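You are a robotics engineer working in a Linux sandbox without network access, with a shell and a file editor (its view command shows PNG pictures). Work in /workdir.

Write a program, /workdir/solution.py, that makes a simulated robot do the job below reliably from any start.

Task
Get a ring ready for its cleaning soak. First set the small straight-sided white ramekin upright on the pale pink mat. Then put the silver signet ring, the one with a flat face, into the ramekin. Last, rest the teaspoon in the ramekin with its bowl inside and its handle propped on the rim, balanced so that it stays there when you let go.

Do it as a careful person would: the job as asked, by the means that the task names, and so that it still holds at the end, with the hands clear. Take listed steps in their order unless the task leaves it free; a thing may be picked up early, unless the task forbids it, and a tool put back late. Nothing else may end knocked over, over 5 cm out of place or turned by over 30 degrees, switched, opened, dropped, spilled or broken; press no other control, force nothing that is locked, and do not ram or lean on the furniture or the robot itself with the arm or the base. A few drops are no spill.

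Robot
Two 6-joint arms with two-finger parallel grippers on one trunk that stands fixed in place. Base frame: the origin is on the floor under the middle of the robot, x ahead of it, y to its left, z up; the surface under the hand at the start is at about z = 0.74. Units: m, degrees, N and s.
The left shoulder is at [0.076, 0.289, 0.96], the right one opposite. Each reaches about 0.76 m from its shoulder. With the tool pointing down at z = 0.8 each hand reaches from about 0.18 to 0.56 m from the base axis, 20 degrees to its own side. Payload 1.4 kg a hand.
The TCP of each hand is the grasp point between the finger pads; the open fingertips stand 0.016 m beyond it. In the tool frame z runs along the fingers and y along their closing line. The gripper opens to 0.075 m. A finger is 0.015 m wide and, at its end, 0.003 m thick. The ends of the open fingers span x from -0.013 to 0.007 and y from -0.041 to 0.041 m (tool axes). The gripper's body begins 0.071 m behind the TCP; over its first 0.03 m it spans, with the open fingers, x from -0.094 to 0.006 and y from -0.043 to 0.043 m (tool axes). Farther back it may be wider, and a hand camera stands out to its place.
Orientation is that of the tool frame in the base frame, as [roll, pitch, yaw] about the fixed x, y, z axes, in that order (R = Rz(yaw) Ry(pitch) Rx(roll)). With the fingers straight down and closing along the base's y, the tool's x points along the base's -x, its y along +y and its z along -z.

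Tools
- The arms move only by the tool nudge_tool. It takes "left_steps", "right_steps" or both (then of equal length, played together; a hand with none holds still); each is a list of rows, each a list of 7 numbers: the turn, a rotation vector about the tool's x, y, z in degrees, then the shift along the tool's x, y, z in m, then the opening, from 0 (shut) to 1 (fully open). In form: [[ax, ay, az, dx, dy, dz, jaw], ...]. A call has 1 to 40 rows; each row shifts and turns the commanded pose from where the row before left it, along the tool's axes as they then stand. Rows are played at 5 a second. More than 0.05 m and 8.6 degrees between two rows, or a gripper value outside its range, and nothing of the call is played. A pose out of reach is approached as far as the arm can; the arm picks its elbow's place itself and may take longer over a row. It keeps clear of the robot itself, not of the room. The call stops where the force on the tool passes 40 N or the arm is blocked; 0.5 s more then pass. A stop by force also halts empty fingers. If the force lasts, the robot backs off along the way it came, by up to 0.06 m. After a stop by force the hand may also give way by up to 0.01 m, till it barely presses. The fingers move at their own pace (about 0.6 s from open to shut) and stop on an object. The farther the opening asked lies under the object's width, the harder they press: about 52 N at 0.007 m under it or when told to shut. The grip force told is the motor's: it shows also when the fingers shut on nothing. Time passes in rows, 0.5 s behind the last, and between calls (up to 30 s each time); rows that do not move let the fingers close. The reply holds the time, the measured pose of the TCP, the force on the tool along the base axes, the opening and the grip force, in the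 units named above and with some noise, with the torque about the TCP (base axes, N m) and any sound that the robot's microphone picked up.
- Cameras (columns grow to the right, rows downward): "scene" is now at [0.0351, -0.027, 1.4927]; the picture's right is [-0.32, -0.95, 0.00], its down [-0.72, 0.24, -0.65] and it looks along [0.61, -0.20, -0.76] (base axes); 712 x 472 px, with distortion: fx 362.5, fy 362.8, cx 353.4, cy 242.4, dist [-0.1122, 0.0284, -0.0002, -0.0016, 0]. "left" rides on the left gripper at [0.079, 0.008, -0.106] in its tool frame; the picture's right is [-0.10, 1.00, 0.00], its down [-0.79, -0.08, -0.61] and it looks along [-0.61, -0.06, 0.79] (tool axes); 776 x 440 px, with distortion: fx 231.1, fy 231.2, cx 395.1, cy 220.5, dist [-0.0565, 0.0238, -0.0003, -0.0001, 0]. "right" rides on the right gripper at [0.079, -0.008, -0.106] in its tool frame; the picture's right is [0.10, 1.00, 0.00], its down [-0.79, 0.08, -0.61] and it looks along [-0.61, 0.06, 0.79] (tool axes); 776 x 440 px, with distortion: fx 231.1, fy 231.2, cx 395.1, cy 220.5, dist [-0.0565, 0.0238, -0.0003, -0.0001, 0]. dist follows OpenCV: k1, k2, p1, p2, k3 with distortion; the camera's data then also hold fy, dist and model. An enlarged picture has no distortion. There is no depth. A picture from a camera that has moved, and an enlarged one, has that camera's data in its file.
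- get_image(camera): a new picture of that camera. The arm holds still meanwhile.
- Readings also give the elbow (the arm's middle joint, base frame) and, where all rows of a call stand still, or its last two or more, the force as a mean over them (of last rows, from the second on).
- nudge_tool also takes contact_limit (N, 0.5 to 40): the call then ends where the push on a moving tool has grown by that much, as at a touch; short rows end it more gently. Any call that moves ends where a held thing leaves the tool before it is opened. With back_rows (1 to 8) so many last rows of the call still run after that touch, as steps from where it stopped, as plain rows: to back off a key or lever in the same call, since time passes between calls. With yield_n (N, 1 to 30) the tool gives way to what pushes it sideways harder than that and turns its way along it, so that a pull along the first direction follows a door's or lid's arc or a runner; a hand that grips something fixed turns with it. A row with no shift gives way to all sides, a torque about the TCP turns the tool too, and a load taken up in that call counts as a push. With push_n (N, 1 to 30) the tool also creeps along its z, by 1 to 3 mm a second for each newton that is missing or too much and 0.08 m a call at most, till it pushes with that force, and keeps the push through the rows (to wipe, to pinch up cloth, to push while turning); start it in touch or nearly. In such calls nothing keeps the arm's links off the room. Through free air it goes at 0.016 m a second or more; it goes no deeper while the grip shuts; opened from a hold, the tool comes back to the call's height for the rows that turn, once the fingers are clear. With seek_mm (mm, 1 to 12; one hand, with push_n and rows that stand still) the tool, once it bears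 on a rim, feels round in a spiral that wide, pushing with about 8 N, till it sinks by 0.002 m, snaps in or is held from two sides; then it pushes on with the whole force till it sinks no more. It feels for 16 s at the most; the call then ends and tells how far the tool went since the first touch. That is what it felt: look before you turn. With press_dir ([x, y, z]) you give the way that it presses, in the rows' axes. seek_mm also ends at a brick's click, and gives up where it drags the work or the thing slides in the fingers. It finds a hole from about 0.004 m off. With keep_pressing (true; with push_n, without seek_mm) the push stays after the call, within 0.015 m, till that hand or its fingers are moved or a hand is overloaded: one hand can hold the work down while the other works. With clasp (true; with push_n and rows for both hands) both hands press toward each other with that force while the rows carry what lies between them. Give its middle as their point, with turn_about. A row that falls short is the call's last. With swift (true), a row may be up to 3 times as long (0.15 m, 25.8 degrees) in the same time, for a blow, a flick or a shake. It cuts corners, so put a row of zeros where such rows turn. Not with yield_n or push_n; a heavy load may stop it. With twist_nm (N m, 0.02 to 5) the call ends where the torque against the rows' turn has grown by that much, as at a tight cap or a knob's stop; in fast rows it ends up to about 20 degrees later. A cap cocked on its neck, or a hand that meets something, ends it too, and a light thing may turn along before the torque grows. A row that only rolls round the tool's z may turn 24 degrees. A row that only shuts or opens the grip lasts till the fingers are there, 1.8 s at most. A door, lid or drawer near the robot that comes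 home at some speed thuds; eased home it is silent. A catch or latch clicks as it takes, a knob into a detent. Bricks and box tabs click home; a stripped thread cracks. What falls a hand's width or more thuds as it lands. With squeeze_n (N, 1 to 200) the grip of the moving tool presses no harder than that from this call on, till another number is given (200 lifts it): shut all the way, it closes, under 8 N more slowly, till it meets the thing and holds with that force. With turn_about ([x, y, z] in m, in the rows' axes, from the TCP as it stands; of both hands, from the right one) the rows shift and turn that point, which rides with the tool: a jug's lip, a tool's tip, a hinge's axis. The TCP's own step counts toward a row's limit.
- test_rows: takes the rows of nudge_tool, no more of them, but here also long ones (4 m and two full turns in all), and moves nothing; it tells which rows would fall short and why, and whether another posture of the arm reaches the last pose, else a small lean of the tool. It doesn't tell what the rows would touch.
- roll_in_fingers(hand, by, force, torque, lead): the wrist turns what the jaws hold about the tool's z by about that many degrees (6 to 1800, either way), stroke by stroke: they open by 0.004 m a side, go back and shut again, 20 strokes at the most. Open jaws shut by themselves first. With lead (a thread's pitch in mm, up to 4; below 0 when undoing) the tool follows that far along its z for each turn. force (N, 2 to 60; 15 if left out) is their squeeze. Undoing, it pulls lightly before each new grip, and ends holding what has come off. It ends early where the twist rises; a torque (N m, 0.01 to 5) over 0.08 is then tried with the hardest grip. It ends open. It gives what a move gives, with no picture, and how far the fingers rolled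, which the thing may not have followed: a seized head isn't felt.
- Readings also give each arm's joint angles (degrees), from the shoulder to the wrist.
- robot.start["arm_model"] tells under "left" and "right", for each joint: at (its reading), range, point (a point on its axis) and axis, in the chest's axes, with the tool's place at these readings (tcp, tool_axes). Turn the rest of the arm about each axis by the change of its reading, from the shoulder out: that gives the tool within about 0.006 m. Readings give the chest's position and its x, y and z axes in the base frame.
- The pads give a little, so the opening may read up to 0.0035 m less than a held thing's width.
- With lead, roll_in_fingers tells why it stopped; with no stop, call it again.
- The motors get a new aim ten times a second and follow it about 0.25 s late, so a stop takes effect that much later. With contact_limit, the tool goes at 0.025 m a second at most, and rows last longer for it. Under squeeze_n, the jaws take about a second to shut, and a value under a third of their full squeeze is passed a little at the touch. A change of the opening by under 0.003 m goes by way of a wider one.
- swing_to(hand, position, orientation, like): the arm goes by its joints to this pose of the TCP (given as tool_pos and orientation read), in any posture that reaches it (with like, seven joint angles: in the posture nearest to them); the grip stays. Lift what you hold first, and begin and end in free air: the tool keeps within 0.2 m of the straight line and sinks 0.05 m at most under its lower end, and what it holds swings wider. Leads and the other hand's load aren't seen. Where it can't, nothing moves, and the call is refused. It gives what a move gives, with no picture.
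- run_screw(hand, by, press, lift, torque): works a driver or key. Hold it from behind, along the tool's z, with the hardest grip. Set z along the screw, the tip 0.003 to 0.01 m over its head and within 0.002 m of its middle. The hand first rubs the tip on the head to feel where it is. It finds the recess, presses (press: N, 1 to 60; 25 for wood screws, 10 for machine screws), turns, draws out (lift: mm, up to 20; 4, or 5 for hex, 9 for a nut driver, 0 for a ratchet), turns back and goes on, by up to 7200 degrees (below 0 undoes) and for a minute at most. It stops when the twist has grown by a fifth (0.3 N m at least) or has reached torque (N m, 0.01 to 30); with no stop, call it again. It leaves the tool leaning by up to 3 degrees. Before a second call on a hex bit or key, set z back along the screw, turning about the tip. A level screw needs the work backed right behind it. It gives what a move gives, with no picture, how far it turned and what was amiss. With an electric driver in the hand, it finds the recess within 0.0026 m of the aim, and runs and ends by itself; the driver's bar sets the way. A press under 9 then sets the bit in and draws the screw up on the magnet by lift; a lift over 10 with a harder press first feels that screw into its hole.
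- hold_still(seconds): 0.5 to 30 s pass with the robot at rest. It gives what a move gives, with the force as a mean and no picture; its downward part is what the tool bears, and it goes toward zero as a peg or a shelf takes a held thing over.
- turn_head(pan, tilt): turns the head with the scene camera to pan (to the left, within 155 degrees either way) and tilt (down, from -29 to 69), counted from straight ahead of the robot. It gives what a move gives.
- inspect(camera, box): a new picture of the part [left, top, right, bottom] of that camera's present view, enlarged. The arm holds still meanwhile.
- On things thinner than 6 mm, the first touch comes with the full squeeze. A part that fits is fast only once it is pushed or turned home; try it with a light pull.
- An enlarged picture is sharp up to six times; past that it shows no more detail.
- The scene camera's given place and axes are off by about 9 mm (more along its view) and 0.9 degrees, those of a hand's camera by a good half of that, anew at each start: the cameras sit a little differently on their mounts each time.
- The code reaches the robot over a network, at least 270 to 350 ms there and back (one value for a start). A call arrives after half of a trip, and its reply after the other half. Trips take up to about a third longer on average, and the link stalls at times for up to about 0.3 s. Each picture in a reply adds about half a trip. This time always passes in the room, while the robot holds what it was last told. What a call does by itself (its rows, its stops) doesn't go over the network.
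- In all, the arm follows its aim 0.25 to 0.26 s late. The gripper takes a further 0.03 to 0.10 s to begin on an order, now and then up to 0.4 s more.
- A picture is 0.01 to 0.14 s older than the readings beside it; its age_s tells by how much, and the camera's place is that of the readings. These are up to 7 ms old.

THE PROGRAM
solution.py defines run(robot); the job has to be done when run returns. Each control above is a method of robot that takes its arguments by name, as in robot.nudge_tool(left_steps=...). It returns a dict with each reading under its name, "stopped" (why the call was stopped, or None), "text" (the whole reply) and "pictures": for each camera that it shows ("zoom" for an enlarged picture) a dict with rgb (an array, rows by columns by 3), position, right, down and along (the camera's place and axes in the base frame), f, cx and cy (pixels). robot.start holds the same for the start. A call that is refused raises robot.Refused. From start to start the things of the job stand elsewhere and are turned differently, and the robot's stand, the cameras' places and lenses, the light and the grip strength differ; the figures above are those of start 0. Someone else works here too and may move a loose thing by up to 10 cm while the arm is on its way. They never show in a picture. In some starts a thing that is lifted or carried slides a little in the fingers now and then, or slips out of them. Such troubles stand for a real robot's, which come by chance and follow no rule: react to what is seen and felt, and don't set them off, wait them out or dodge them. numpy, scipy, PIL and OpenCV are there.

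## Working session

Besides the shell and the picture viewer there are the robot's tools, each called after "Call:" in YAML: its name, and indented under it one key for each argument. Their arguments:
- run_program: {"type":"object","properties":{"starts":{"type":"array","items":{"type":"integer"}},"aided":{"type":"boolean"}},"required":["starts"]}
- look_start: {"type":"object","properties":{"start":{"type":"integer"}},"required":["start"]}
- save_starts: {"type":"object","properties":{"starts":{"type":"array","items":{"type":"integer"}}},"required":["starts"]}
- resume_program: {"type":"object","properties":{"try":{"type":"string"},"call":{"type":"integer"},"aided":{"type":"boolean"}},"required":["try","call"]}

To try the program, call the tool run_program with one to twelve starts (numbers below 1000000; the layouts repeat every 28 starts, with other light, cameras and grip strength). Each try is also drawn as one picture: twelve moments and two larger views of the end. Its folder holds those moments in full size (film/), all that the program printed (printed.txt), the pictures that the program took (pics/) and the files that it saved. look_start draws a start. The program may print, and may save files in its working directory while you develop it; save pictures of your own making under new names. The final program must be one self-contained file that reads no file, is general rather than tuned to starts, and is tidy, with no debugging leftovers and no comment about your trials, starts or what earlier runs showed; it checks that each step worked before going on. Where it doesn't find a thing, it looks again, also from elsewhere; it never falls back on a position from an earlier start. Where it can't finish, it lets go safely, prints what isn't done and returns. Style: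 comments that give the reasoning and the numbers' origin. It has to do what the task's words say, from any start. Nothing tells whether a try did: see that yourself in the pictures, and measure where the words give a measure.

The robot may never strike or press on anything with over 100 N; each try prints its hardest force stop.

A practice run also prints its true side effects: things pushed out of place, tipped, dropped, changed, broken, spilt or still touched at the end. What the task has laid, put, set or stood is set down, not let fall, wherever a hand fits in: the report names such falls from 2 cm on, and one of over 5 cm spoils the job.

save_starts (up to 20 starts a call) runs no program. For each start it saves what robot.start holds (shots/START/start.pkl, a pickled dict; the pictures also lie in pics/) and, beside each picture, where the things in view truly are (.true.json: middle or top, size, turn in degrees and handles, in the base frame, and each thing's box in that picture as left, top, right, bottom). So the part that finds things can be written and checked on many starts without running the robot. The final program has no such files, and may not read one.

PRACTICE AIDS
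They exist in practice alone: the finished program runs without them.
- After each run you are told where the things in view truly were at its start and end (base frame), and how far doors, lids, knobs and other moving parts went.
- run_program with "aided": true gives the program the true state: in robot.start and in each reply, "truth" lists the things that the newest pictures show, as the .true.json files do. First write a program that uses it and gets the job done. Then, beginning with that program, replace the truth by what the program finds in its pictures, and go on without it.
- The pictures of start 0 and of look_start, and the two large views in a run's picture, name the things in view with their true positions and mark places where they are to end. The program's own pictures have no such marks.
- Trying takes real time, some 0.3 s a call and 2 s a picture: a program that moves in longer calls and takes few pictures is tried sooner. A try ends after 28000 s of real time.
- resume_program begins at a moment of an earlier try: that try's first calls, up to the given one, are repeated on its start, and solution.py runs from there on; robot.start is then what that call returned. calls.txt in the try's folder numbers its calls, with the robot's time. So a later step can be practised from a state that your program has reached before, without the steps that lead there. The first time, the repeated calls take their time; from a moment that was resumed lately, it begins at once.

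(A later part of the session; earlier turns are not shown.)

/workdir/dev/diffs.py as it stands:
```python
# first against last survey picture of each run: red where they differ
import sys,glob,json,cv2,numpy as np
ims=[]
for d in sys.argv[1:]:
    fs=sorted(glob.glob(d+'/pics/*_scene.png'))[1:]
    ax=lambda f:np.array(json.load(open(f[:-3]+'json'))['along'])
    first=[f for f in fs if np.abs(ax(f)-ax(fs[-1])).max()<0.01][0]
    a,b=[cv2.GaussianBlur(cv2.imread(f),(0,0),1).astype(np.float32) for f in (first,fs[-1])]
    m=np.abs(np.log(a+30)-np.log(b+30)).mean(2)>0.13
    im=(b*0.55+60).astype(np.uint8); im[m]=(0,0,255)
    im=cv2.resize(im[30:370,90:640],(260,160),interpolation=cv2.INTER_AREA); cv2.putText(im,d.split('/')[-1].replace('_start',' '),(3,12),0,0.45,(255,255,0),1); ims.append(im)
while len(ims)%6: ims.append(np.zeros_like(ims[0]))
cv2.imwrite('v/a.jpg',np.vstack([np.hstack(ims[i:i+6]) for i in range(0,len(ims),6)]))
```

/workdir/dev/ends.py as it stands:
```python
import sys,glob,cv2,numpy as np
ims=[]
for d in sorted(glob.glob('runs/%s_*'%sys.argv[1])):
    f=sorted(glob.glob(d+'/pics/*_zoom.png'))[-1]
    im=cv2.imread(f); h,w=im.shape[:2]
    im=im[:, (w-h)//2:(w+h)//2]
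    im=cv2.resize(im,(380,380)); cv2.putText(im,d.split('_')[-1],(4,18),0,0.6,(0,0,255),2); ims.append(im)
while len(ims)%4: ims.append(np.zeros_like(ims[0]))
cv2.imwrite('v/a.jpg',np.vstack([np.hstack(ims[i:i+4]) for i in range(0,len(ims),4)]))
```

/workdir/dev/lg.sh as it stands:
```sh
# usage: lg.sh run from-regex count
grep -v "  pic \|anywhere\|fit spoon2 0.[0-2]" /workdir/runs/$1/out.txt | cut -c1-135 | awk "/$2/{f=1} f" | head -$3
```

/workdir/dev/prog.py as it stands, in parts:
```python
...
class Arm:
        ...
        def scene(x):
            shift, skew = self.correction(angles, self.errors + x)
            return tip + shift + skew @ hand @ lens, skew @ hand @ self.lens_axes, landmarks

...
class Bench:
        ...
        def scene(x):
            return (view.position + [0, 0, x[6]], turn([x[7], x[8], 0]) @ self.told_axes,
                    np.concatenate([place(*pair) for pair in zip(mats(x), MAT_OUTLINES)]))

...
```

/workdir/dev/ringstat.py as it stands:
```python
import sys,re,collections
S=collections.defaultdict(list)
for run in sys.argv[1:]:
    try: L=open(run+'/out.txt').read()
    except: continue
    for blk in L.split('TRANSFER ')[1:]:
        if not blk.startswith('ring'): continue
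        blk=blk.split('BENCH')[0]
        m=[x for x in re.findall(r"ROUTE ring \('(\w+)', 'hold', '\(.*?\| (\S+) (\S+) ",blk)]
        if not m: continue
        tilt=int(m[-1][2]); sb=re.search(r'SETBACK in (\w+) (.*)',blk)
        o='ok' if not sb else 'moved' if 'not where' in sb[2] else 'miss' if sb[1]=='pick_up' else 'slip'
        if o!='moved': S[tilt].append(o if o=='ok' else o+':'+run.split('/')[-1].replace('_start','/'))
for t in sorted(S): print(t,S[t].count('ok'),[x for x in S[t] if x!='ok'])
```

```bash
cd /workdir && python3 dev/ringstat.py runs/0[12]* runs/03*; bash dev/lg.sh 032_start127 'TRANSFER ring' 42 | cut -c1-125 | grep -v "TRUE ramekin"
```

```text
-35 12 ['miss:032/118', 'miss:032/118', 'miss:032/146', 'miss:032/146', 'miss:032/146', 'miss:032/146', 'miss:032/146', 'miss:032/146', 'miss:032/146', 'miss:032/146']
-30 3 []
5 19 []
10 2 []
15 1 ['miss:011/15']
20 43 ['slip:014/26', 'miss:021/3', 'slip:021/3', 'slip:024/25', 'slip:025/34', 'miss:032/127']
25 8 ['slip:024/25', 'slip:025/28', 'slip:025/34', 'miss:026/80']
   48 c29 TRANSFER ring (389.5 118.4 744.0 | 0 0 0)
   48 c29   ROUTE ring ('right', 'hold', '(2.4 2.4 2.1 | 45 20 0)', 'goal', '(383.5 -234.5 752.0 | 330 0 0)')
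   55 c30   move right (290.8 -6.0 921.5 | 45 10 0) err (-1.6 -0.5 1.5 | 0 -0 0) F [-5.9, -6.1, -3.5] w 0.0749
   57 c31   move right (389.1 119.0 799.9 | 45 20 -0) err (-2.7 -1.7 -2.1 | 0 -0 -0) F [-4.1, -5.3, 1.2] w 0.0749
   57 c32   locate right 113 shift [-0.9 -9.   0.1] skew [-1.8 -1.3 -0.9]
   57 c32   fit ring 0.62 (394.7 118.6 744.0 | 0 0 0)
   60 c33   grip 0.042 -> 0.0417 (390.0 117.2 798.0 | 45 19 -0)
   62 c34   move right (395.1 120.7 766.2 | 45 20 0) err (-2.0 -0.3 -0.8 | 0 -0 0) F [-0.6, 1.0, 1.3] w 0.0417
   62 c35   fit ring 0.64 (396.7 117.1 744.0 | 0 0 0)
   63 c36   move right (397.2 118.6 753.1 | 45 20 -0) err (-1.9 -0.9 -2.0 | 0 -0 -0) F [2.0, 2.4, 0.6] w 0.0417
   66 c38   settled err (1.0 0.9 3.9 | 0 -0 -0)
   68 c40   touched (400.6 120.7 748.0 | 45 20 -0) err (1.5 1.2 1.9 | 0 -0 -0) F [-3.1, -3.4, 2.9]
   70 c41       TRUE ring (0.39, 0.118, 0.748) 153.0 0
   70 c41   grip 0 -> 0.0003 (404.0 123.0 748.0 | 45 20 0)
   70 c41   SETBACK in pick_up the ring is not in the fingers
   72 c42       TRUE ring (0.391, 0.118, 0.748) 153.0 0
   72 c42   grip 0.042 -> 0.0423 (401.8 126.2 748.5 | 45 20 1)
   74 c43   move right (400.0 125.4 818.0 | 45 20 1) err (-1.8 -0.8 -1.0 | 0 -0 0) F [0.2, 1.2, -3.2] w 0.0423
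   76 c44   move right (297.8 -1.4 919.9 | 45 10 1) err (-0.2 0.7 -0.1 | 0 0 0) F [3.1, 5.3, 2.0] w 0.0423
   79 c45   move right (81.7 -176.9 956.0 | 80 0 0) err (-0.1 -0.2 1.0 | 0 0 0) F [3.3, 2.2, 3.0] w 0.0196
   79 c46 BENCH 341 (355.8 110.8 744.0 | 89 0 0) (382.8 -254.5 744.0 | 88 0 0)
   79 c47   fit ramekin 0.57 (384.0 -234.5 744.0 | 0 0 0)
   79 c48   fit ramekin 0.60 (383.5 -234.5 744.0 | 0 0 0)
   79 c48   fit ring 0.16 (396.8 -231.5 752.0 | 0 0 0)
   79 c49   fit ring 0.69 (385.1 108.9 744.0 | 0 0 0)
   79 c49 TRANSFER ring (385.1 108.9 744.0 | 0 0 0)
   79 c49   ROUTE ring ('right', 'hold', '(1.8 1.8 1.6 | 45 15 0)', 'goal', '(384.0 -234.5 752.0 | 330 0 0)')
   87 c50   move right (286.8 -13.4 919.1 | 45 7 -0) err (-2.0 -0.9 -0.9 | 0 -0 -0) F [-5.3, -5.9, -1.5] w 0.0746
   89 c51   move right (384.8 112.0 800.6 | 45 15 -0) err (-2.1 1.3 -1.4 | -0 -0 -0) F [-7.6, -9.7, 0.2] w 0.0746
   89 c52   locate right 115 shift [-1.2 -8.9  0.4] skew [-1.9 -1.4 -0.7]
   89 c52   fit ring 0.55 (389.6 110.1 744.0 | 0 0 0)
   93 c53   grip 0.042 -> 0.0419 (385.2 111.3 799.4 | 45 14 -0)
   95 c54       TRUE ring (0.388, 0.064, 0.748) 169.0 0
   95 c54   move right (389.6 110.6 764.7 | 45 14 -0) err (-1.8 -1.3 -2.3 | -0 -1 -0) F [-3.3, -3.1, 1.6] w 0.0419
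   95 c55   fit ring 0.15 (391.9 110.6 744.0 | 0 0 0)
   95 c55   SETBACK in confirm the ring is not where it was
   97 c56   move right (388.4 109.7 819.6 | 45 14 -0) err (-1.2 -0.9 0.6 | 0 0 -0) F [-1.1, -1.4, -2.6] w 0.0419
   99 c57   move right (288.2 -13.4 919.3 | 45 7 -0) err (-1.7 -0.3 -0.7 | 0 0 0) F [-1.2, -2.0, -1.1] w 0.0419
  102 c58   move right (81.8 -177.0 956.9 | 80 0 0) err (-0.0 -0.3 1.9 | 0 0 0) F [1.1, 1.6, 2.2] w 0.0203
  102 c59 BENCH 341 (355.7 110.9 744.0 | 89 0 0) (382.6 -254.3 744.0 | 88 0 0)
  102 c60   fit ramekin 0.59 (383.2 -234.0 744.0 | 0 0 0)
  102 c61   fit ramekin 0.58 (383.5 -234.5 744.0 | 0 0 0)
```

Call:
run_program:
  starts: [300,301,302,303,304,305,306,307,308,309,310,311]

```text
start 300: the program ran to its end; ended at 190 s after 112 calls; force stops 0; side effects: none; picture: runs/035_start300/film.png
truly, at the start (base frame, m): bead dish middle [0.393, 0.029, 0.761], turned 108.0 degrees; pink bead mat middle [0.388, -0.198, 0.742], turned 88.0 degrees; silver signet ring middle [0.401, 0.119, 0.748], turned -66.0 degrees; bead spoon middle [0.612, 0.219, 0.747], turned 135.0 degrees; long ruler middle [0.32, 0.168, 0.745], turned 95.0 degrees; blue bead mat middle [0.358, 0.168, 0.742], turned 89.0 degrees; spring bead stopper middle [0.417, 0.25, 0.749], turned 90.0 degrees; short ruler middle [0.3, -0.186, 0.745], turned 88.0 degrees; spring bead stopper middle [0.417, 0.31, 0.749], turned 90.0 degrees; silver loop earring middle [0.403, -0.357, 1.122], turned 90.0 degrees; silver disc earring middle [0.369, -0.409, 1.134], turned 90.0 degrees; wire script pendant middle [0.366, -0.431, 1.108], turned 90.0 degrees; beaded tassel earring middle [0.341, -0.461, 0.832], turned 90.0 degrees; purple bracelet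 middle [0.63, 0.395, 0.852], turned 90.0 degrees; branch earring stand middle [0.332, -0.437, 0.966], turned 90.0 degrees; bracelet arm middle [0.63, 0.37, 0.81], turned 90.0 degrees
truly, at the end (base frame, m): bead dish middle [0.388, -0.177, 0.761], turned 124.0 degrees; pink bead mat middle [0.388, -0.198, 0.742], turned 88.0 degrees; silver signet ring middle [0.382, -0.179, 0.756], turned -112.0 degrees; bead spoon middle [0.426, -0.168, 0.779], turned -165.0 degrees; short ruler middle [0.3, -0.186, 0.745], turned 88.0 degrees; spring bead stopper middle [0.417, 0.31, 0.749], turned 90.0 degrees; long ruler middle [0.32, 0.168, 0.745], turned 95.0 degrees; silver loop earring middle [0.403, -0.357, 1.122], turned 90.0 degrees; spring bead stopper middle [0.417, 0.25, 0.749], turned 90.0 degrees; blue bead mat middle [0.358, 0.168, 0.742], turned 89.0 degrees; silver disc earring middle [0.369, -0.409, 1.134], turned 90.0 degrees; wire script pendant middle [0.366, -0.431, 1.108], turned 90.0 degrees; branch earring stand middle [0.332, -0.437, 0.966], turned 90.0 degrees; beaded tassel earring middle [0.341, -0.461, 0.832], turned 90.0 degrees; measuring jug middle [0.46, 0.64, 0.812], turned 30.0 degrees
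truly, parts that move: rear top drawer slides from 0 (shut) to 305 (open) mm: 0 at the start, 0 to 0 on the way, 0 at the end
Looking again, as the ring is not where it was.
Done: the ramekin is on the pink mat, with the ring in it and the spoon propped on its rim.

start 301: the program ran to its end; ended at 230 s after 120 calls; force stops 0; side effects: none; picture: runs/035_start301/film.png
truly, at the start (base frame, m): bead dish middle [0.393, 0.045, 0.763], turned -17.0 degrees; pink bead mat middle [0.438, -0.248, 0.742], turned 89.0 degrees; silver signet ring middle [0.478, 0.043, 0.748], turned 165.0 degrees; bead spoon middle [0.618, 0.135, 0.747], turned 95.0 degrees; short ruler middle [0.35, -0.235, 0.745], turned 88.0 degrees; long ruler middle [0.37, 0.118, 0.745], turned 95.0 degrees; blue bead mat middle [0.408, 0.118, 0.742], turned 89.0 degrees; spring bead stopper middle [0.467, 0.2, 0.749], turned 90.0 degrees; spring bead stopper middle [0.467, 0.26, 0.749], turned 90.0 degrees; silver loop earring middle [0.453, -0.406, 1.122], turned 90.0 degrees; silver disc earring middle [0.419, -0.459, 1.134], turned 90.0 degrees; wire script pendant middle [0.416, -0.481, 1.108], turned 90.0 degrees; beaded tassel earring middle [0.392, -0.511, 0.832], turned 90.0 degrees
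truly, at the end (base frame, m): bead dish middle [0.44, -0.229, 0.761], turned -89.0 degrees; pink bead mat middle [0.438, -0.248, 0.742], turned 89.0 degrees; silver signet ring middle [0.436, -0.231, 0.756], turned 153.0 degrees; bead spoon middle [0.476, -0.22, 0.778], turned -164.0 degrees; short ruler middle [0.35, -0.235, 0.745], turned 88.0 degrees; spring bead stopper middle [0.466, 0.259, 0.749], turned 89.0 degrees; long ruler middle [0.368, 0.118, 0.745], turned 95.0 degrees
truly, parts that move: rear top drawer slides from 0 (shut) to 305 (open) mm: 0 at the start, 0 to 0 on the way, 0 at the end
Looking again, as the right arm stopped (stopped in row 9 (right hand): the held thing left the tool; the commanded pose is now the measured one).
Done: the ramekin is on the pink mat, with the ring in it and the spoon propped on its rim.

start 302: the program ran to its end; ended at 304 s after 173 calls; force stops 0; side effects: none; picture: runs/035_start302/film.png
truly, at the start (base frame, m): bead dish middle [0.401, 0.014, 0.761], turned 88.0 degrees; pink bead mat middle [0.338, -0.248, 0.742], turned 89.0 degrees; silver signet ring middle [0.317, 0.164, 0.748], turned -9.0 degrees; bead spoon middle [0.544, 0.152, 0.747], turned 101.0 degrees; long ruler middle [0.27, 0.118, 0.745], turned 95.0 degrees; blue bead mat middle [0.308, 0.118, 0.742], turned 89.0 degrees; spring bead stopper middle [0.367, 0.2, 0.749], turned 90.0 degrees; short ruler middle [0.25, -0.235, 0.745], turned 88.0 degrees; spring bead stopper middle [0.367, 0.26, 0.749], turned 90.0 degrees; silver loop earring middle [0.353, -0.407, 1.122], turned 90.0 degrees; purple bracelet middle [0.58, 0.345, 0.852], turned 90.0 degrees; bracelet arm middle [0.58, 0.32, 0.81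], turned 90.0 degrees; far bead box lid middle [0.629, -0.06, 0.778], turned to -0.0 degrees (shut 0.0, open 115.0); far bead box middle [0.629, -0.059, 0.758], turned 90.0 degrees; wire script pendant middle [0.316, -0.481, 1.108], turned 90.0 degrees
truly, at the end (base frame, m): bead dish middle [0.339, -0.218, 0.761], turned 108.0 degrees; pink bead mat middle [0.338, -0.248, 0.742], turned 89.0 degrees; silver signet ring middle [0.336, -0.221, 0.756], turned 19.0 degrees; bead spoon middle [0.378, -0.209, 0.779], turned -164.0 degrees; short ruler middle [0.25, -0.235, 0.745], turned 88.0 degrees; spring bead stopper middle [0.367, 0.26, 0.749], turned 90.0 degrees; measuring jug middle [0.41, 0.59, 0.812], turned 30.0 degrees; silver loop earring middle [0.353, -0.407, 1.122], turned 90.0 degrees; spring bead stopper middle [0.367, 0.2, 0.749], turned 90.0 degrees; long ruler middle [0.27, 0.119, 0.745], turned 95.0 degrees; silver disc earring middle [0.319, -0.459, 1.134], turned 90.0 degrees; blue bead mat middle [0.308, 0.118, 0.742], turned 89.0 degrees; wire script pendant middle [0.316, -0.481, 1.108], turned 90.0 degrees; branch earring stand middle [0.282, -0.487, 0.966], turned 90.0 degrees; beaded tassel earring middle [0.292, -0.511, 0.832], turned 90.0 degrees
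truly, parts that move: far bead box lid turns from 0 (shut) to 115 (open) degrees: -0 at the start, -0 to -0 on the way, -0 at the end; near bead box lid turns from 0 (shut) to 115 (open) degrees: -0 at the start, -0 to -0 on the way, -0 at the end; silver link turns from 0 (shut) to 75 (open) degrees: -0.1 at the start, -0.1 to -0.1 on the way, -0.1 at the end; silver link turns from 0 (shut) to 75 (open) degrees: 0 at the start, 0 to 0 on the way, 0 at the end
Looking again, as the ring is not in the fingers.
Looking again, as the ring is not in the fingers.
Done: the ramekin is on the pink mat, with the ring in it and the spoon propped on its rim.

start 303: the program ran to its end; ended at 184 s after 99 calls; force stops 0; side effects: none; picture: runs/035_start303/film.png
truly, at the start (base frame, m): bead dish middle [0.432, -0.08, 0.761], turned 90.0 degrees; pink bead mat middle [0.438, -0.298, 0.742], turned 88.0 degrees; silver signet ring middle [0.504, -0.027, 0.748], turned -46.0 degrees; bead spoon middle [0.581, 0.221, 0.747], turned -83.0 degrees; short ruler middle [0.35, -0.286, 0.745], turned 88.0 degrees; long ruler middle [0.37, 0.068, 0.745], turned 95.0 degrees; blue bead mat middle [0.408, 0.068, 0.742], turned 89.0 degrees; spring bead stopper middle [0.467, 0.15, 0.749], turned 90.0 degrees; silver loop earring middle [0.453, -0.457, 1.122], turned 90.0 degrees; spring bead stopper middle [0.467, 0.21, 0.749], turned 90.0 degrees; silver disc earring middle [0.419, -0.509, 1.134], turned 90.0 degrees; wire script pendant middle [0.416, -0.531, 1.108], turned 90.0 degrees; beaded tassel earring middle [0.391, -0.561, 0.832], turned 90.0 degrees; branch earring stand middle [0.382, -0.537, 0.966], turned 90.0 degrees; rear top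 drawer middle [0.426, -0.399, 0.609], slid to 0.0 (shut 0.0, open 0.305); far bead box lid middle [0.729, -0.11, 0.778], turned to -0.0 degrees (shut 0.0, open 115.0)
truly, at the end (base frame, m): bead dish middle [0.439, -0.279, 0.761], turned 63.0 degrees; pink bead mat middle [0.438, -0.298, 0.742], turned 88.0 degrees; silver signet ring middle [0.43, -0.28, 0.756], turned -31.0 degrees; bead spoon middle [0.477, -0.281, 0.778], turned 180.0 degrees; short ruler middle [0.35, -0.286, 0.745], turned 88.0 degrees; ultrasonic cleaner plug middle [0.282, 0.78, 0.835], turned 90.0 degrees; measuring jug middle [0.51, 0.54, 0.812], turned 30.0 degrees; long ruler middle [0.37, 0.068, 0.745], turned 95.0 degrees
truly, parts that move: rear top drawer slides from 0 (shut) to 305 (open) mm: 0 at the start, 0 to 0 on the way, 0 at the end; far bead box lid turns from 0 (shut) to 115 (open) degrees: -0 at the start, -0 to -0 on the way, -0 at the end
Done: the ramekin is on the pink mat, with the ring in it and the spoon propped on its rim.

start 304: the program ran to its end; ended at 206 s after 116 calls; force stops 0; side effects: none; picture: runs/035_start304/film.png
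truly, at the start (base frame, m): bead dish middle [0.419, 0.051, 0.761], turned 3.0 degrees; pink bead mat middle [0.388, -0.198, 0.742], turned 88.0 degrees; silver signet ring middle [0.378, 0.16, 0.748], turned -116.0 degrees; bead spoon middle [0.577, 0.232, 0.747], turned 162.0 degrees; short ruler middle [0.3, -0.186, 0.745], turned 88.0 degrees; long ruler middle [0.32, 0.168, 0.745], turned 95.0 degrees; blue bead mat middle [0.358, 0.168, 0.742], turned 89.0 degrees; spring bead stopper middle [0.417, 0.25, 0.749], turned 90.0 degrees; spring bead stopper middle [0.417, 0.31, 0.749], turned 90.0 degrees; silver disc earring middle [0.369, -0.409, 1.134], turned 90.0 degrees; purple bracelet middle [0.63, 0.395, 0.852], turned 90.0 degrees; beaded tassel earring middle [0.341, -0.461, 0.832], turned 90.0 degrees; branch earring stand middle [0.332, -0.437, 0.966], turned 90.0 degrees; rear top drawer middle [0.376, -0.299, 0.609], slid to 0.0 (shut 0.0, open 0.305); far bead box lid middle [0.679, -0.01, 0.778], turned to -0.0 degrees (shut 0.0, open 115.0); bracelet arm middle [0.63, 0.37, 0.81], turned 90.0 degrees
truly, at the end (base frame, m): bead dish middle [0.383, -0.178, 0.761], turned 5.0 degrees; pink bead mat middle [0.388, -0.198, 0.742], turned 89.0 degrees; silver signet ring middle [0.38, -0.178, 0.756], turned -160.0 degrees; bead spoon middle [0.423, -0.167, 0.778], turned -159.0 degrees; short ruler middle [0.3, -0.186, 0.745], turned 88.0 degrees; spring bead stopper middle [0.417, 0.31, 0.749], turned 90.0 degrees; long ruler middle [0.32, 0.168, 0.745], turned 95.0 degrees; silver loop earring middle [0.403, -0.357, 1.122], turned 90.0 degrees; spring bead stopper middle [0.417, 0.25, 0.749], turned 90.0 degrees; blue bead mat middle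 [0.358, 0.168, 0.742], turned 89.0 degrees; silver disc earring middle [0.369, -0.409, 1.134], turned 90.0 degrees; wire script pendant middle [0.366, -0.431, 1.108], turned 90.0 degrees; branch earring stand middle [0.332, -0.437, 0.966], turned 90.0 degrees; beaded tassel earring middle [0.341, -0.461, 0.832], turned 90.0 degrees; measuring jug middle [0.46, 0.64, 0.812], turned 30.0 degrees
truly, parts that move: rear top drawer slides from 0 (shut) to 305 (open) mm: 0 at the start, 0 to 0 on the way, 0 at the end; far bead box lid turns from 0 (shut) to 115 (open) degrees: -0 at the start, -0 to -0 on the way, -0 at the end
Looking again, as the right arm stopped (stopped in row 9 (right hand): the held thing left the tool; the commanded pose is now the measured one).
Done: the ramekin is on the pink mat, with the ring in it and the spoon propped on its rim.

start 305: the program ran to its end; ended at 196 s after 116 calls; force stops 0; side effects: none; picture: runs/035_start305/film.png
truly, at the start (base frame, m): bead dish middle [0.386, 0.056, 0.761], turned 135.0 degrees; pink bead mat middle [0.388, -0.198, 0.742], turned 89.0 degrees; silver signet ring middle [0.37, 0.194, 0.748], turned 159.0 degrees; bead spoon middle [0.578, 0.209, 0.747], turned -101.0 degrees; short ruler middle [0.3, -0.185, 0.745], turned 88.0 degrees; long ruler middle [0.32, 0.168, 0.745], turned 95.0 degrees; blue bead mat middle [0.358, 0.168, 0.742], turned 89.0 degrees; spring bead stopper middle [0.417, 0.25, 0.749], turned 90.0 degrees; spring bead stopper middle [0.417, 0.31, 0.749], turned 90.0 degrees; silver loop earring middle [0.403, -0.356, 1.122], turned 90.0 degrees; silver disc earring middle [0.369, -0.409, 1.134], turned 90.0 degrees; wire script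 pendant middle [0.366, -0.431, 1.108], turned 90.0 degrees; purple bracelet middle [0.63, 0.395, 0.852], turned 90.0 degrees; beaded tassel earring middle [0.342, -0.461, 0.832], turned 90.0 degrees; branch earring stand middle [0.332, -0.436, 0.966], turned 90.0 degrees
truly, at the end (base frame, m): bead dish middle [0.394, -0.179, 0.761], turned 118.0 degrees; pink bead mat middle [0.388, -0.198, 0.742], turned 89.0 degrees; silver signet ring middle [0.396, -0.179, 0.756], turned 109.0 degrees; bead spoon middle [0.429, -0.17, 0.779], turned -166.0 degrees; short ruler middle [0.3, -0.185, 0.745], turned 88.0 degrees; spring bead stopper middle [0.417, 0.31, 0.749], turned 90.0 degrees; long ruler middle [0.32, 0.168, 0.745], turned 95.0 degrees; spring bead stopper middle [0.417, 0.25, 0.749], turned 90.0 degrees; blue bead mat middle [0.358, 0.168, 0.742], turned 89.0 degrees; silver loop earring middle [0.403, -0.356, 1.122], turned 90.0 degrees; silver disc earring middle [0.369, -0.409, 1.134], turned 90.0 degrees; wire script pendant middle [0.366, -0.431, 1.108], turned 90.0 degrees; branch earring stand middle [0.332, -0.436, 0.966], turned 90.0 degrees; beaded tassel earring middle [0.342, -0.461, 0.832], turned 90.0 degrees; measuring jug middle [0.46, 0.64, 0.812], turned 30.0 degrees
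truly, parts that move: rear top drawer slides from 0 (shut) to 305 (open) mm: 0 at the start, 0 to 0 on the way, 0 at the end; silver link turns from 0 (shut) to 75 (open) degrees: 0 at the start, 0 to 0 on the way, 0 at the end; silver link turns from 0 (shut) to 75 (open) degrees: -0.1 at the start, -0.1 to -0.1 on the way, -0.1 at the end
Looking again, as the spoon is not where it was.
Done: the ramekin is on the pink mat, with the ring in it and the spoon propped on its rim.

start 306: the program ran to its end; ended at 181 s after 103 calls; force stops 0; side effects: none; picture: runs/035_start306/film.png
truly, at the start (base frame, m): bead dish middle [0.343, 0.06, 0.763], turned -56.0 degrees; pink bead mat middle [0.368, -0.204, 0.742], turned 179.0 degrees; silver signet ring middle [0.448, 0.122, 0.748], turned 153.0 degrees; bead spoon middle [0.658, 0.159, 0.747], turned 30.0 degrees; spring bead stopper middle [0.417, 0.2, 0.749], turned 90.0 degrees; spring bead stopper middle [0.417, 0.26, 0.749], turned 90.0 degrees; long ruler middle [0.32, 0.118, 0.745], turned 95.0 degrees; blue bead mat middle [0.358, 0.118, 0.742], turned 89.0 degrees; short ruler middle [0.357, -0.292, 0.745], turned 179.0 degrees; purple bracelet middle [0.63, 0.345, 0.852], turned 90.0 degrees; silver loop earring middle [0.403, -0.407, 1.122], turned 90.0 degrees; bracelet arm middle [0.63, 0.32, 0.81], turned 90.0 degrees; far bead box lid middle [0.679, -0.06, 0.778], turned to -0.0 degrees (shut 0.0, open 115.0); measuring jug middle [0.46, 0.59, 0.812], turned 30.0 degrees; teal jar cap middle [0.6, 0.5, 0.809], turned 90.0 degrees; far bead box middle [0.679, -0.059, 0.758], turned 90.0 degrees
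truly, at the end (base frame, m): bead dish middle [0.367, -0.183, 0.761], turned -70.0 degrees; pink bead mat middle [0.368, -0.204, 0.742], turned 179.0 degrees; silver signet ring middle [0.371, -0.183, 0.756], turned 121.0 degrees; bead spoon middle [0.405, -0.173, 0.779], turned -163.0 degrees; short ruler middle [0.357, -0.292, 0.745], turned 179.0 degrees; spring bead stopper middle [0.417, 0.26, 0.749], turned 90.0 degrees; measuring jug middle [0.46, 0.59, 0.812], turned 30.0 degrees; long ruler middle [0.32, 0.118, 0.745], turned 95.0 degrees; silver loop earring middle [0.403, -0.407, 1.122], turned 90.0 degrees; spring bead stopper middle [0.417, 0.2, 0.749], turned 90.0 degrees; blue bead mat middle [0.358, 0.118, 0.742], turned 89.0 degrees; silver disc earring middle [0.369, -0.459, 1.134], turned 90.0 degrees; wire script pendant middle [0.366, -0.481, 1.108], turned 90.0 degrees
truly, parts that move: far bead box lid turns from 0 (shut) to 115 (open) degrees: -0 at the start, -0 to -0 on the way, -0 at the end; rear top drawer slides from 0 (shut) to 305 (open) mm: 0 at the start, 0 to 0 on the way, 0 at the end
Done: the ramekin is on the pink mat, with the ring in it and the spoon propped on its rim.

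start 307: the program ran to its end; ended at 169 s after 96 calls; force stops 0; side effects: none; picture: runs/035_start307/film.png
truly, at the start (base frame, m): bead dish middle [0.32, 0.032, 0.763], turned -71.0 degrees; pink bead mat middle [0.388, -0.198, 0.742], turned 89.0 degrees; silver signet ring middle [0.411, 0.117, 0.748], turned 1.0 degrees; bead spoon middle [0.56, 0.151, 0.747], turned 156.0 degrees; long ruler middle [0.32, 0.168, 0.745], turned 95.0 degrees; blue bead mat middle [0.358, 0.168, 0.742], turned 89.0 degrees; short ruler middle [0.3, -0.185, 0.745], turned 88.0 degrees; spring bead stopper middle [0.417, 0.25, 0.749], turned 90.0 degrees; spring bead stopper middle [0.417, 0.31, 0.749], turned 90.0 degrees; silver loop earring middle [0.403, -0.356, 1.122], turned 90.0 degrees; silver disc earring middle [0.369, -0.409, 1.134], turned 90.0 degrees; wire script pendant middle [0.366, -0.431, 1.108], turned 90.0 degrees; beaded tassel earring middle [0.342, -0.461, 0.832], turned 90.0 degrees; purple bracelet middle [0.63, 0.395, 0.852], turned 90.0 degrees; branch earring stand middle [0.332, -0.436, 0.966], turned 90.0 degrees; rear top drawer middle [0.377, -0.299, 0.609], slid to 0.0 (shut 0.0, open 0.305)
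truly, at the end (base frame, m): bead dish middle [0.393, -0.178, 0.761], turned -84.0 degrees; pink bead mat middle [0.388, -0.198, 0.742], turned 88.0 degrees; silver signet ring middle [0.392, -0.181, 0.756], turned -19.0 degrees; bead spoon middle [0.43, -0.171, 0.778], turned -166.0 degrees; short ruler middle [0.3, -0.186, 0.745], turned 88.0 degrees; spring bead stopper middle [0.417, 0.31, 0.749], turned 90.0 degrees; long ruler middle [0.32, 0.168, 0.745], turned 95.0 degrees; spring bead stopper middle [0.417, 0.25, 0.749], turned 90.0 degrees; silver loop earring middle [0.403, -0.356, 1.122], turned 90.0 degrees; blue bead mat middle [0.358, 0.168, 0.742], turned 89.0 degrees; silver disc earring middle [0.369, -0.409, 1.134], turned 90.0 degrees; wire script pendant middle [0.366, -0.431, 1.108], turned 90.0 degrees; branch earring stand middle [0.332, -0.436, 0.966], turned 90.0 degrees; beaded tassel earring middle [0.342, -0.461, 0.832], turned 90.0 degrees; measuring jug middle [0.46, 0.64, 0.812], turned 30.0 degrees
truly, parts that move: rear top drawer slides from 0 (shut) to 305 (open) mm: 0 at the start, 0 to 0 on the way, 0 at the end
Done: the ramekin is on the pink mat, with the ring in it and the spoon propped on its rim.

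start 308: the program ran to its end; ended at 282 s after 154 calls; force stops 0; side effects: none; picture: runs/035_start308/film.png
truly, at the start (base frame, m): bead dish middle [0.469, -0.054, 0.761], turned 84.0 degrees; pink bead mat middle [0.438, -0.298, 0.742], turned 88.0 degrees; silver signet ring middle [0.428, 0.15, 0.748], turned -99.0 degrees; bead spoon middle [0.668, 0.096, 0.747], turned 158.0 degrees; long ruler middle [0.37, 0.068, 0.745], turned 95.0 degrees; blue bead mat middle [0.408, 0.068, 0.742], turned 89.0 degrees; short ruler middle [0.35, -0.286, 0.745], turned 88.0 degrees; spring bead stopper middle [0.467, 0.15, 0.749], turned 90.0 degrees; spring bead stopper middle [0.467, 0.21, 0.749], turned 90.0 degrees; silver loop earring middle [0.453, -0.457, 1.122], turned 90.0 degrees; purple bracelet middle [0.68, 0.295, 0.852], turned 90.0 degrees; silver disc earring middle [0.419, -0.509, 1.134], turned 90.0 degrees; wire script pendant middle [0.416, -0.531, 1.108], turned 90.0 degrees; bracelet arm middle [0.68, 0.27, 0.81], turned 90.0 degrees
truly, at the end (base frame, m): bead dish middle [0.441, -0.275, 0.761], turned 27.0 degrees; pink bead mat middle [0.438, -0.298, 0.742], turned 88.0 degrees; bead spoon middle [0.477, -0.277, 0.779], turned 174.0 degrees; short ruler middle [0.35, -0.286, 0.745], turned 88.0 degrees; measuring jug middle [0.51, 0.54, 0.812], turned 30.0 degrees; ultrasonic cleaner plug middle [0.282, 0.78, 0.835], turned 90.0 degrees; spring bead stopper middle [0.467, 0.21, 0.749], turned 90.0 degrees; long ruler middle [0.37, 0.068, 0.745], turned 95.0 degrees
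truly, parts that move: rear top drawer slides from 0 (shut) to 305 (open) mm: 0 at the start, 0 to 0 on the way, 0 at the end
Looking again, as the spoon is not where it was.
Looking again, as the left arm stopped (out of reach).
Done: the ramekin is on the pink mat, with the ring in it and the spoon propped on its rim.

start 309: the program ran to its end; ended at 244 s after 142 calls; force stops 0; side effects: none; picture: runs/035_start309/film.png
truly, at the start (base frame, m): bead dish middle [0.384, 0.099, 0.761], turned -41.0 degrees; pink bead mat middle [0.388, -0.198, 0.742], turned 89.0 degrees; silver signet ring middle [0.441, 0.195, 0.748], turned -146.0 degrees; bead spoon middle [0.568, 0.166, 0.747], turned -10.0 degrees; long ruler middle [0.32, 0.168, 0.745], turned 95.0 degrees; blue bead mat middle [0.358, 0.168, 0.742], turned 89.0 degrees; spring bead stopper middle [0.417, 0.25, 0.749], turned 90.0 degrees; spring bead stopper middle [0.417, 0.31, 0.749], turned 90.0 degrees; short ruler middle [0.3, -0.185, 0.745], turned 88.0 degrees; purple bracelet middle [0.63, 0.395, 0.852], turned 90.0 degrees; silver loop earring middle [0.403, -0.356, 1.122], turned 90.0 degrees; bracelet arm middle [0.63, 0.37, 0.81], turned 90.0 degrees; silver disc earring middle [0.369, -0.409, 1.134], turned 90.0 degrees; wire script pendant middle [0.366, -0.431, 1.108], turned 90.0 degrees; beaded tassel earring middle [0.342, -0.461, 0.832], turned 90.0 degrees
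truly, at the end (base frame, m): bead dish middle [0.392, -0.178, 0.761], turned -26.0 degrees; pink bead mat middle [0.388, -0.198, 0.742], turned 89.0 degrees; silver signet ring middle [0.399, -0.177, 0.756], turned 173.0 degrees; bead spoon middle [0.428, -0.169, 0.778], turned -161.0 degrees; short ruler middle [0.3, -0.185, 0.745], turned 88.0 degrees; long ruler middle [0.321, 0.168, 0.745], turned 96.0 degrees; spring bead stopper middle [0.417, 0.31, 0.749], turned 90.0 degrees; silver loop earring middle [0.403, -0.356, 1.122], turned 90.0 degrees; spring bead stopper middle [0.417, 0.25, 0.749], turned 90.0 degrees; blue bead mat middle [0.359, 0.168, 0.742], turned 89.0 degrees; silver disc earring middle [0.369, -0.409, 1.134], turned 90.0 degrees; wire script pendant middle [0.366, -0.431, 1.108], turned 90.0 degrees; branch earring stand middle [0.332, -0.436, 0.966], turned 90.0 degrees; beaded tassel earring middle [0.342, -0.461, 0.832], turned 90.0 degrees; measuring jug middle [0.46, 0.64, 0.812], turned 30.0 degrees
truly, parts that move: rear top drawer slides from 0 (shut) to 305 (open) mm: 0 at the start, 0 to 0 on the way, 0 at the end
Looking again, as the ring is not where it was.
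Looking again, as the right arm stopped (stopped in row 10 (right hand): the held thing left the tool; the commanded pose is now the measured one).
Done: the ramekin is on the pink mat, with the ring in it and the spoon propped on its rim.

start 310: the program ran to its end; ended at 181 s after 99 calls; force stops 0; side effects: none; picture: runs/035_start310/film.png
truly, at the start (base frame, m): bead dish middle [0.427, -0.029, 0.761], turned 172.0 degrees; pink bead mat middle [0.388, -0.248, 0.742], turned 88.0 degrees; silver signet ring middle [0.438, 0.044, 0.748], turned -180.0 degrees; bead spoon middle [0.645, 0.119, 0.747], turned -123.0 degrees; long ruler middle [0.32, 0.118, 0.745], turned 95.0 degrees; blue bead mat middle [0.358, 0.118, 0.742], turned 89.0 degrees; spring bead stopper middle [0.417, 0.2, 0.749], turned 90.0 degrees; silver loop earring middle [0.403, -0.407, 1.122], turned 90.0 degrees; short ruler middle [0.3, -0.236, 0.745], turned 88.0 degrees; spring bead stopper middle [0.417, 0.26, 0.749], turned 90.0 degrees; beaded tassel earring middle [0.341, -0.511, 0.832], turned 90.0 degrees; branch earring stand middle [0.332, -0.487, 0.966], turned 90.0 degrees; purple bracelet middle [0.63, 0.345, 0.852], turned 90.0 degrees; silver link middle [0.573, -0.484, 1.075], turned to 0.0 degrees (shut 0.0, open 75.0); silver link middle [0.602, -0.456, 1.078], turned to -0.1 degrees (shut 0.0, open 75.0); far bead box lid middle [0.679, -0.06, 0.778], turned to -0.0 degrees (shut 0.0, open 115.0)
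truly, at the end (base frame, m): bead dish middle [0.391, -0.228, 0.761], turned -155.0 degrees; pink bead mat middle [0.388, -0.248, 0.742], turned 89.0 degrees; silver signet ring middle [0.388, -0.23, 0.756], turned 164.0 degrees; bead spoon middle [0.429, -0.22, 0.778], turned -163.0 degrees; short ruler middle [0.3, -0.236, 0.745], turned 88.0 degrees; spring bead stopper middle [0.417, 0.26, 0.749], turned 90.0 degrees; measuring jug middle [0.46, 0.59, 0.812], turned 30.0 degrees; long ruler middle [0.32, 0.118, 0.745], turned 95.0 degrees; silver loop earring middle [0.403, -0.407, 1.122], turned 90.0 degrees; spring bead stopper middle [0.417, 0.2, 0.749], turned 90.0 degrees; blue bead mat middle [0.358, 0.118, 0.742], turned 89.0 degrees; silver disc earring middle [0.369, -0.459, 1.134], turned 90.0 degrees
truly, parts that move: silver link turns from 0 (shut) to 75 (open) degrees: 0 at the start, 0 to 0 on the way, 0 at the end; silver link turns from 0 (shut) to 75 (open) degrees: -0.1 at the start, -0.1 to -0.1 on the way, -0.1 at the end; far bead box lid turns from 0 (shut) to 115 (open) degrees: -0 at the start, -0 to -0 on the way, -0 at the end; rear top drawer slides from 0 (shut) to 305 (open) mm: 0 at the start, 0 to 0 on the way, 0 at the end
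Done: the ramekin is on the pink mat, with the ring in it and the spoon propped on its rim.

start 311: the program ran to its end; ended at 225 s after 134 calls; force stops 0; side effects: none; picture: runs/035_start311/film.png
truly, at the start (base frame, m): bead dish middle [0.343, 0.054, 0.763], turned -61.0 degrees; pink bead mat middle [0.388, -0.248, 0.742], turned 89.0 degrees; silver signet ring middle [0.385, 0.119, 0.748], turned -108.0 degrees; bead spoon middle [0.591, 0.106, 0.747], turned -15.0 degrees; spring bead stopper middle [0.417, 0.2, 0.749], turned 90.0 degrees; long ruler middle [0.32, 0.118, 0.745], turned 95.0 degrees; blue bead mat middle [0.358, 0.118, 0.742], turned 89.0 degrees; spring bead stopper middle [0.417, 0.26, 0.749], turned 90.0 degrees; short ruler middle [0.3, -0.235, 0.745], turned 88.0 degrees; silver loop earring middle [0.403, -0.406, 1.122], turned 90.0 degrees; purple bracelet middle [0.63, 0.345, 0.852], turned 90.0 degrees; bracelet arm middle [0.63, 0.32, 0.81], turned 90.0 degrees; silver disc earring middle [0.369, -0.459, 1.134], turned 90.0 degrees; far bead box lid middle [0.679, -0.06, 0.778], turned to -0.0 degrees (shut 0.0, open 115.0); far bead box middle [0.679, -0.059, 0.758], turned 90.0 degrees; teal jar cap middle [0.6, 0.5, 0.809], turned 90.0 degrees
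truly, at the end (base frame, m): bead dish middle [0.389, -0.228, 0.761], turned -62.0 degrees; pink bead mat middle [0.388, -0.248, 0.742], turned 89.0 degrees; silver signet ring middle [0.38, -0.23, 0.756], turned 2.0 degrees; bead spoon middle [0.428, -0.217, 0.779], turned -163.0 degrees; short ruler middle [0.3, -0.235, 0.745], turned 88.0 degrees; spring bead stopper middle [0.417, 0.26, 0.749], turned 90.0 degrees; measuring jug middle [0.46, 0.59, 0.812], turned 30.0 degrees; long ruler middle [0.32, 0.118, 0.745], turned 95.0 degrees; silver loop earring middle [0.403, -0.406, 1.122], turned 90.0 degrees; spring bead stopper middle [0.417, 0.2, 0.749], turned 90.0 degrees; blue bead mat middle [0.358, 0.118, 0.742], turned 89.0 degrees; wire script pendant middle [0.366, -0.481, 1.108], turned 90.0 degrees
truly, parts that move: far bead box lid turns from 0 (shut) to 115 (open) degrees: -0 at the start, -0 to -0 on the way, -0 at the end; rear top drawer slides from 0 (shut) to 305 (open) mm: 0 at the start, 0 to 0 on the way, 0 at the end; near bead box lid turns from 0 (shut) to 115 (open) degrees: -0 at the start, -0 to -0 on the way, -0 at the end; silver link turns from 0 (shut) to 75 (open) degrees: -0.1 at the start, -0.1 to -0.1 on the way, -0.1 at the end; silver link turns from 0 (shut) to 75 (open) degrees: 0 at the start, 0 to 0 on the way, 0 at the end; silver link turns from 0 (shut) to 75 (open) degrees: -0 at the start, -0 to -0 on the way, -0 at the end
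Looking again, as the ring is not where it was.
Looking again, as the right arm stopped (stopped in row 16 (right hand): the held thing left the tool; the commanded pose is now the measured one).
Done: the ramekin is on the pink mat, with the ring in it and the spoon propped on its rim.
```

```bash
cd /workdir && cmp solution.py dev/prog.py && cmp solution.py runs/035_start300/solution.py && cp solution.py final_035.py && python3 dev/ends.py 035 && cp v/a.jpg v/b.jpg && python3 dev/diffs.py runs/035_*
```

```text
(no output)
```

View /workdir/v/b.jpg

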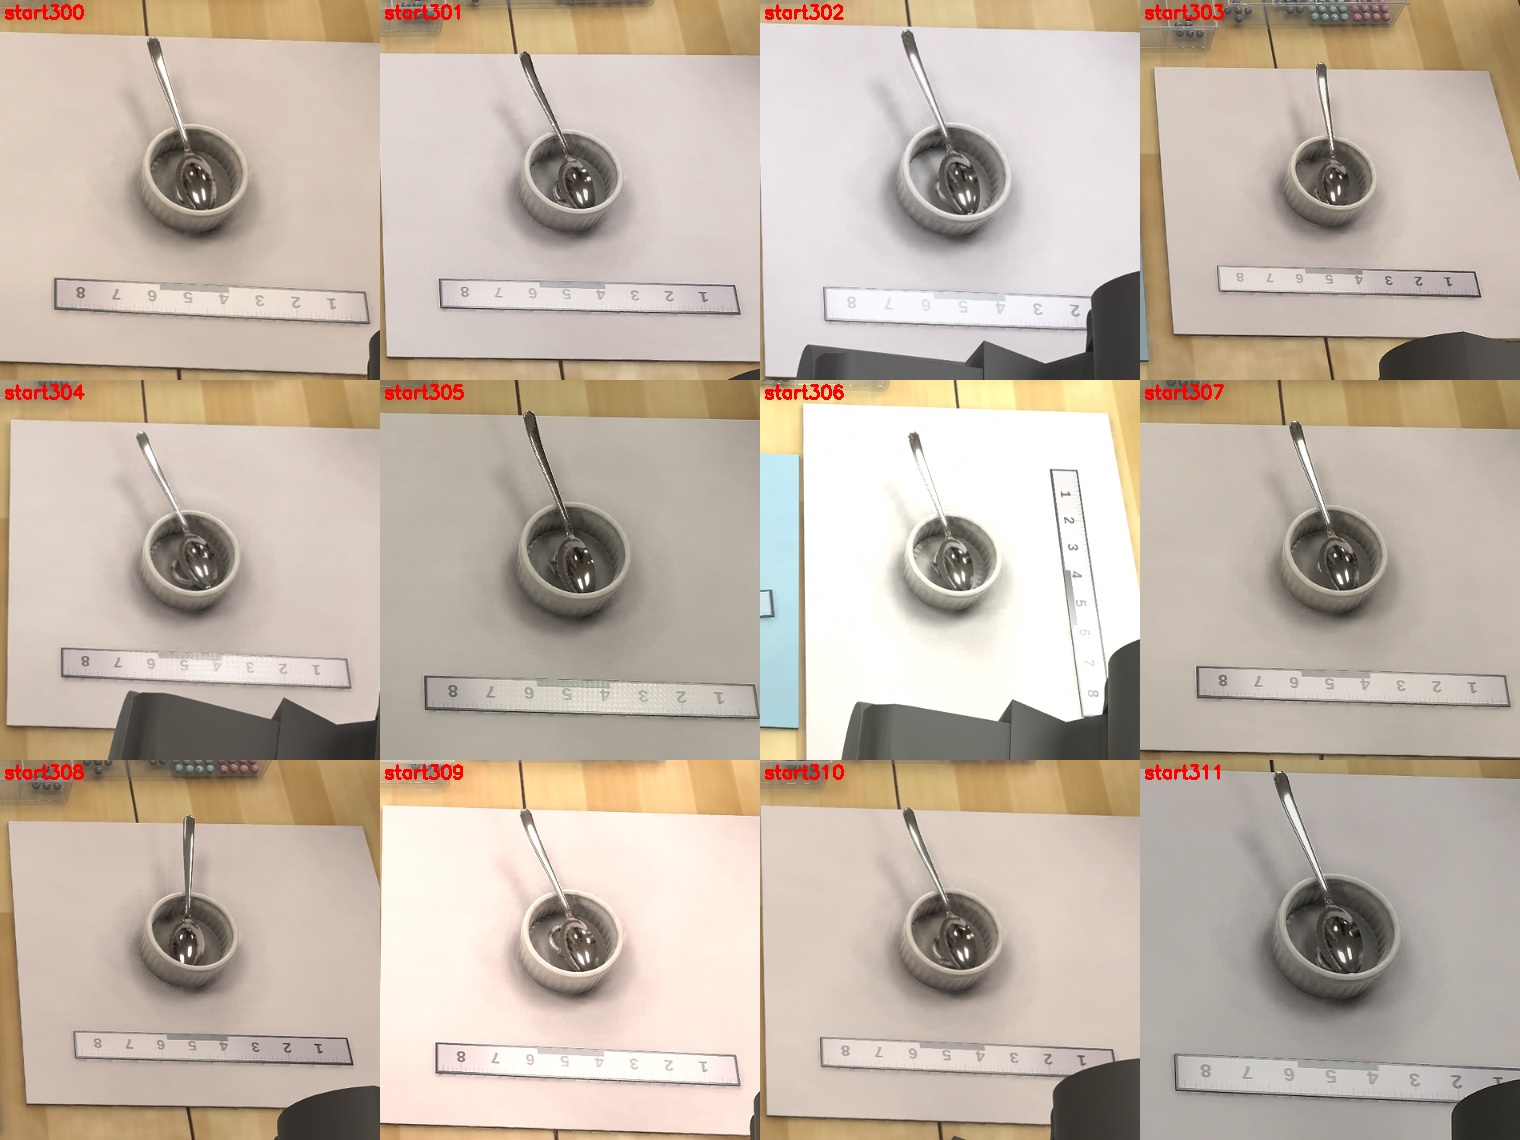

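View /workdir/v/a.jpg

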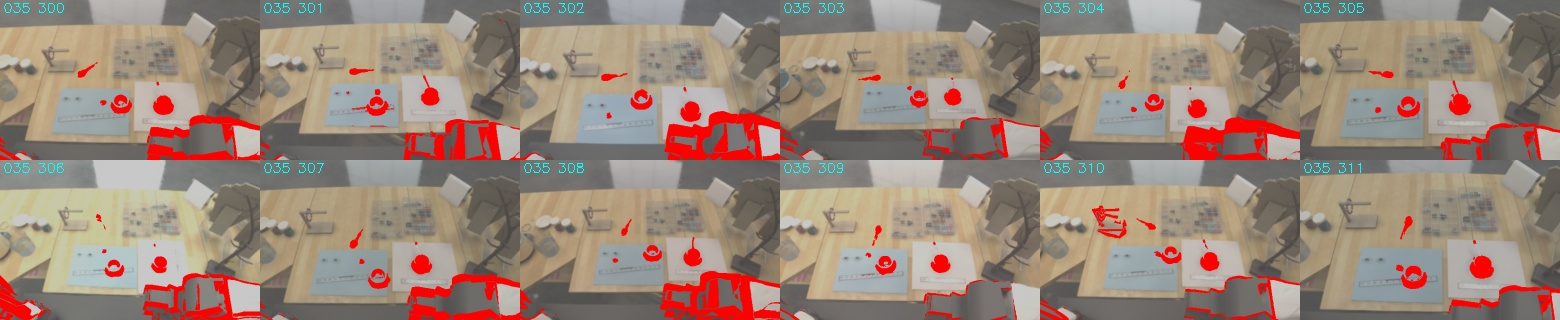

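```bash
cd /workdir && ls runs/035_start310/pics | grep png | tr '\n' ' '; ls runs/035_start310/film; python3 - <<'E'
import cv2,numpy as np,glob
r='/workdir/runs/035_start310/pics/'
sc=sorted(glob.glob(r+'*scene.png')); lf=sorted(glob.glob(r+'*left.png'))[1:]
top=np.hstack([cv2.resize(cv2.imread(f)[70:270,150:400],(400,320)) for f in sc[-3:]])
bot=np.hstack([cv2.resize(cv2.imread(f),(400,227)) for f in lf[:3]])
print(sc[-3:],lf)
cv2.imwrite('/workdir/v/b.jpg',np.vstack([top,bot]))
E
```

```text
000_left.png 000_right.png 000_scene.png 005_scene.png 006_zoom.png 010_right.png 014_right.png 019_right.png 035_scene.png 036_zoom.png 037_zoom.png 038_zoom.png 042_right.png 046_right.png 054_right.png 063_scene.png 064_zoom.png 065_zoom.png 066_zoom.png 067_zoom.png 068_zoom.png 073_left.png 077_left.png 085_left.png 095_scene.png 096_zoom.png 097_zoom.png 098_zoom.png 102_right.png 106_right.png 113_right.png 120_scene.png 121_zoom.png 122_zoom.png 00_0s.png
01_16s.png
02_30s.png
03_49s.png
04_62s.png
05_73s.png
06_87s.png
07_102s.png
08_123s.png
09_144s.png
10_166s.png
11_181s.png
['/workdir/runs/035_start310/pics/063_scene.png', '/workdir/runs/035_start310/pics/095_scene.png', '/workdir/runs/035_start310/pics/120_scene.png'] ['/workdir/runs/035_start310/pics/073_left.png', '/workdir/runs/035_start310/pics/077_left.png', '/workdir/runs/035_start310/pics/085_left.png']
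```

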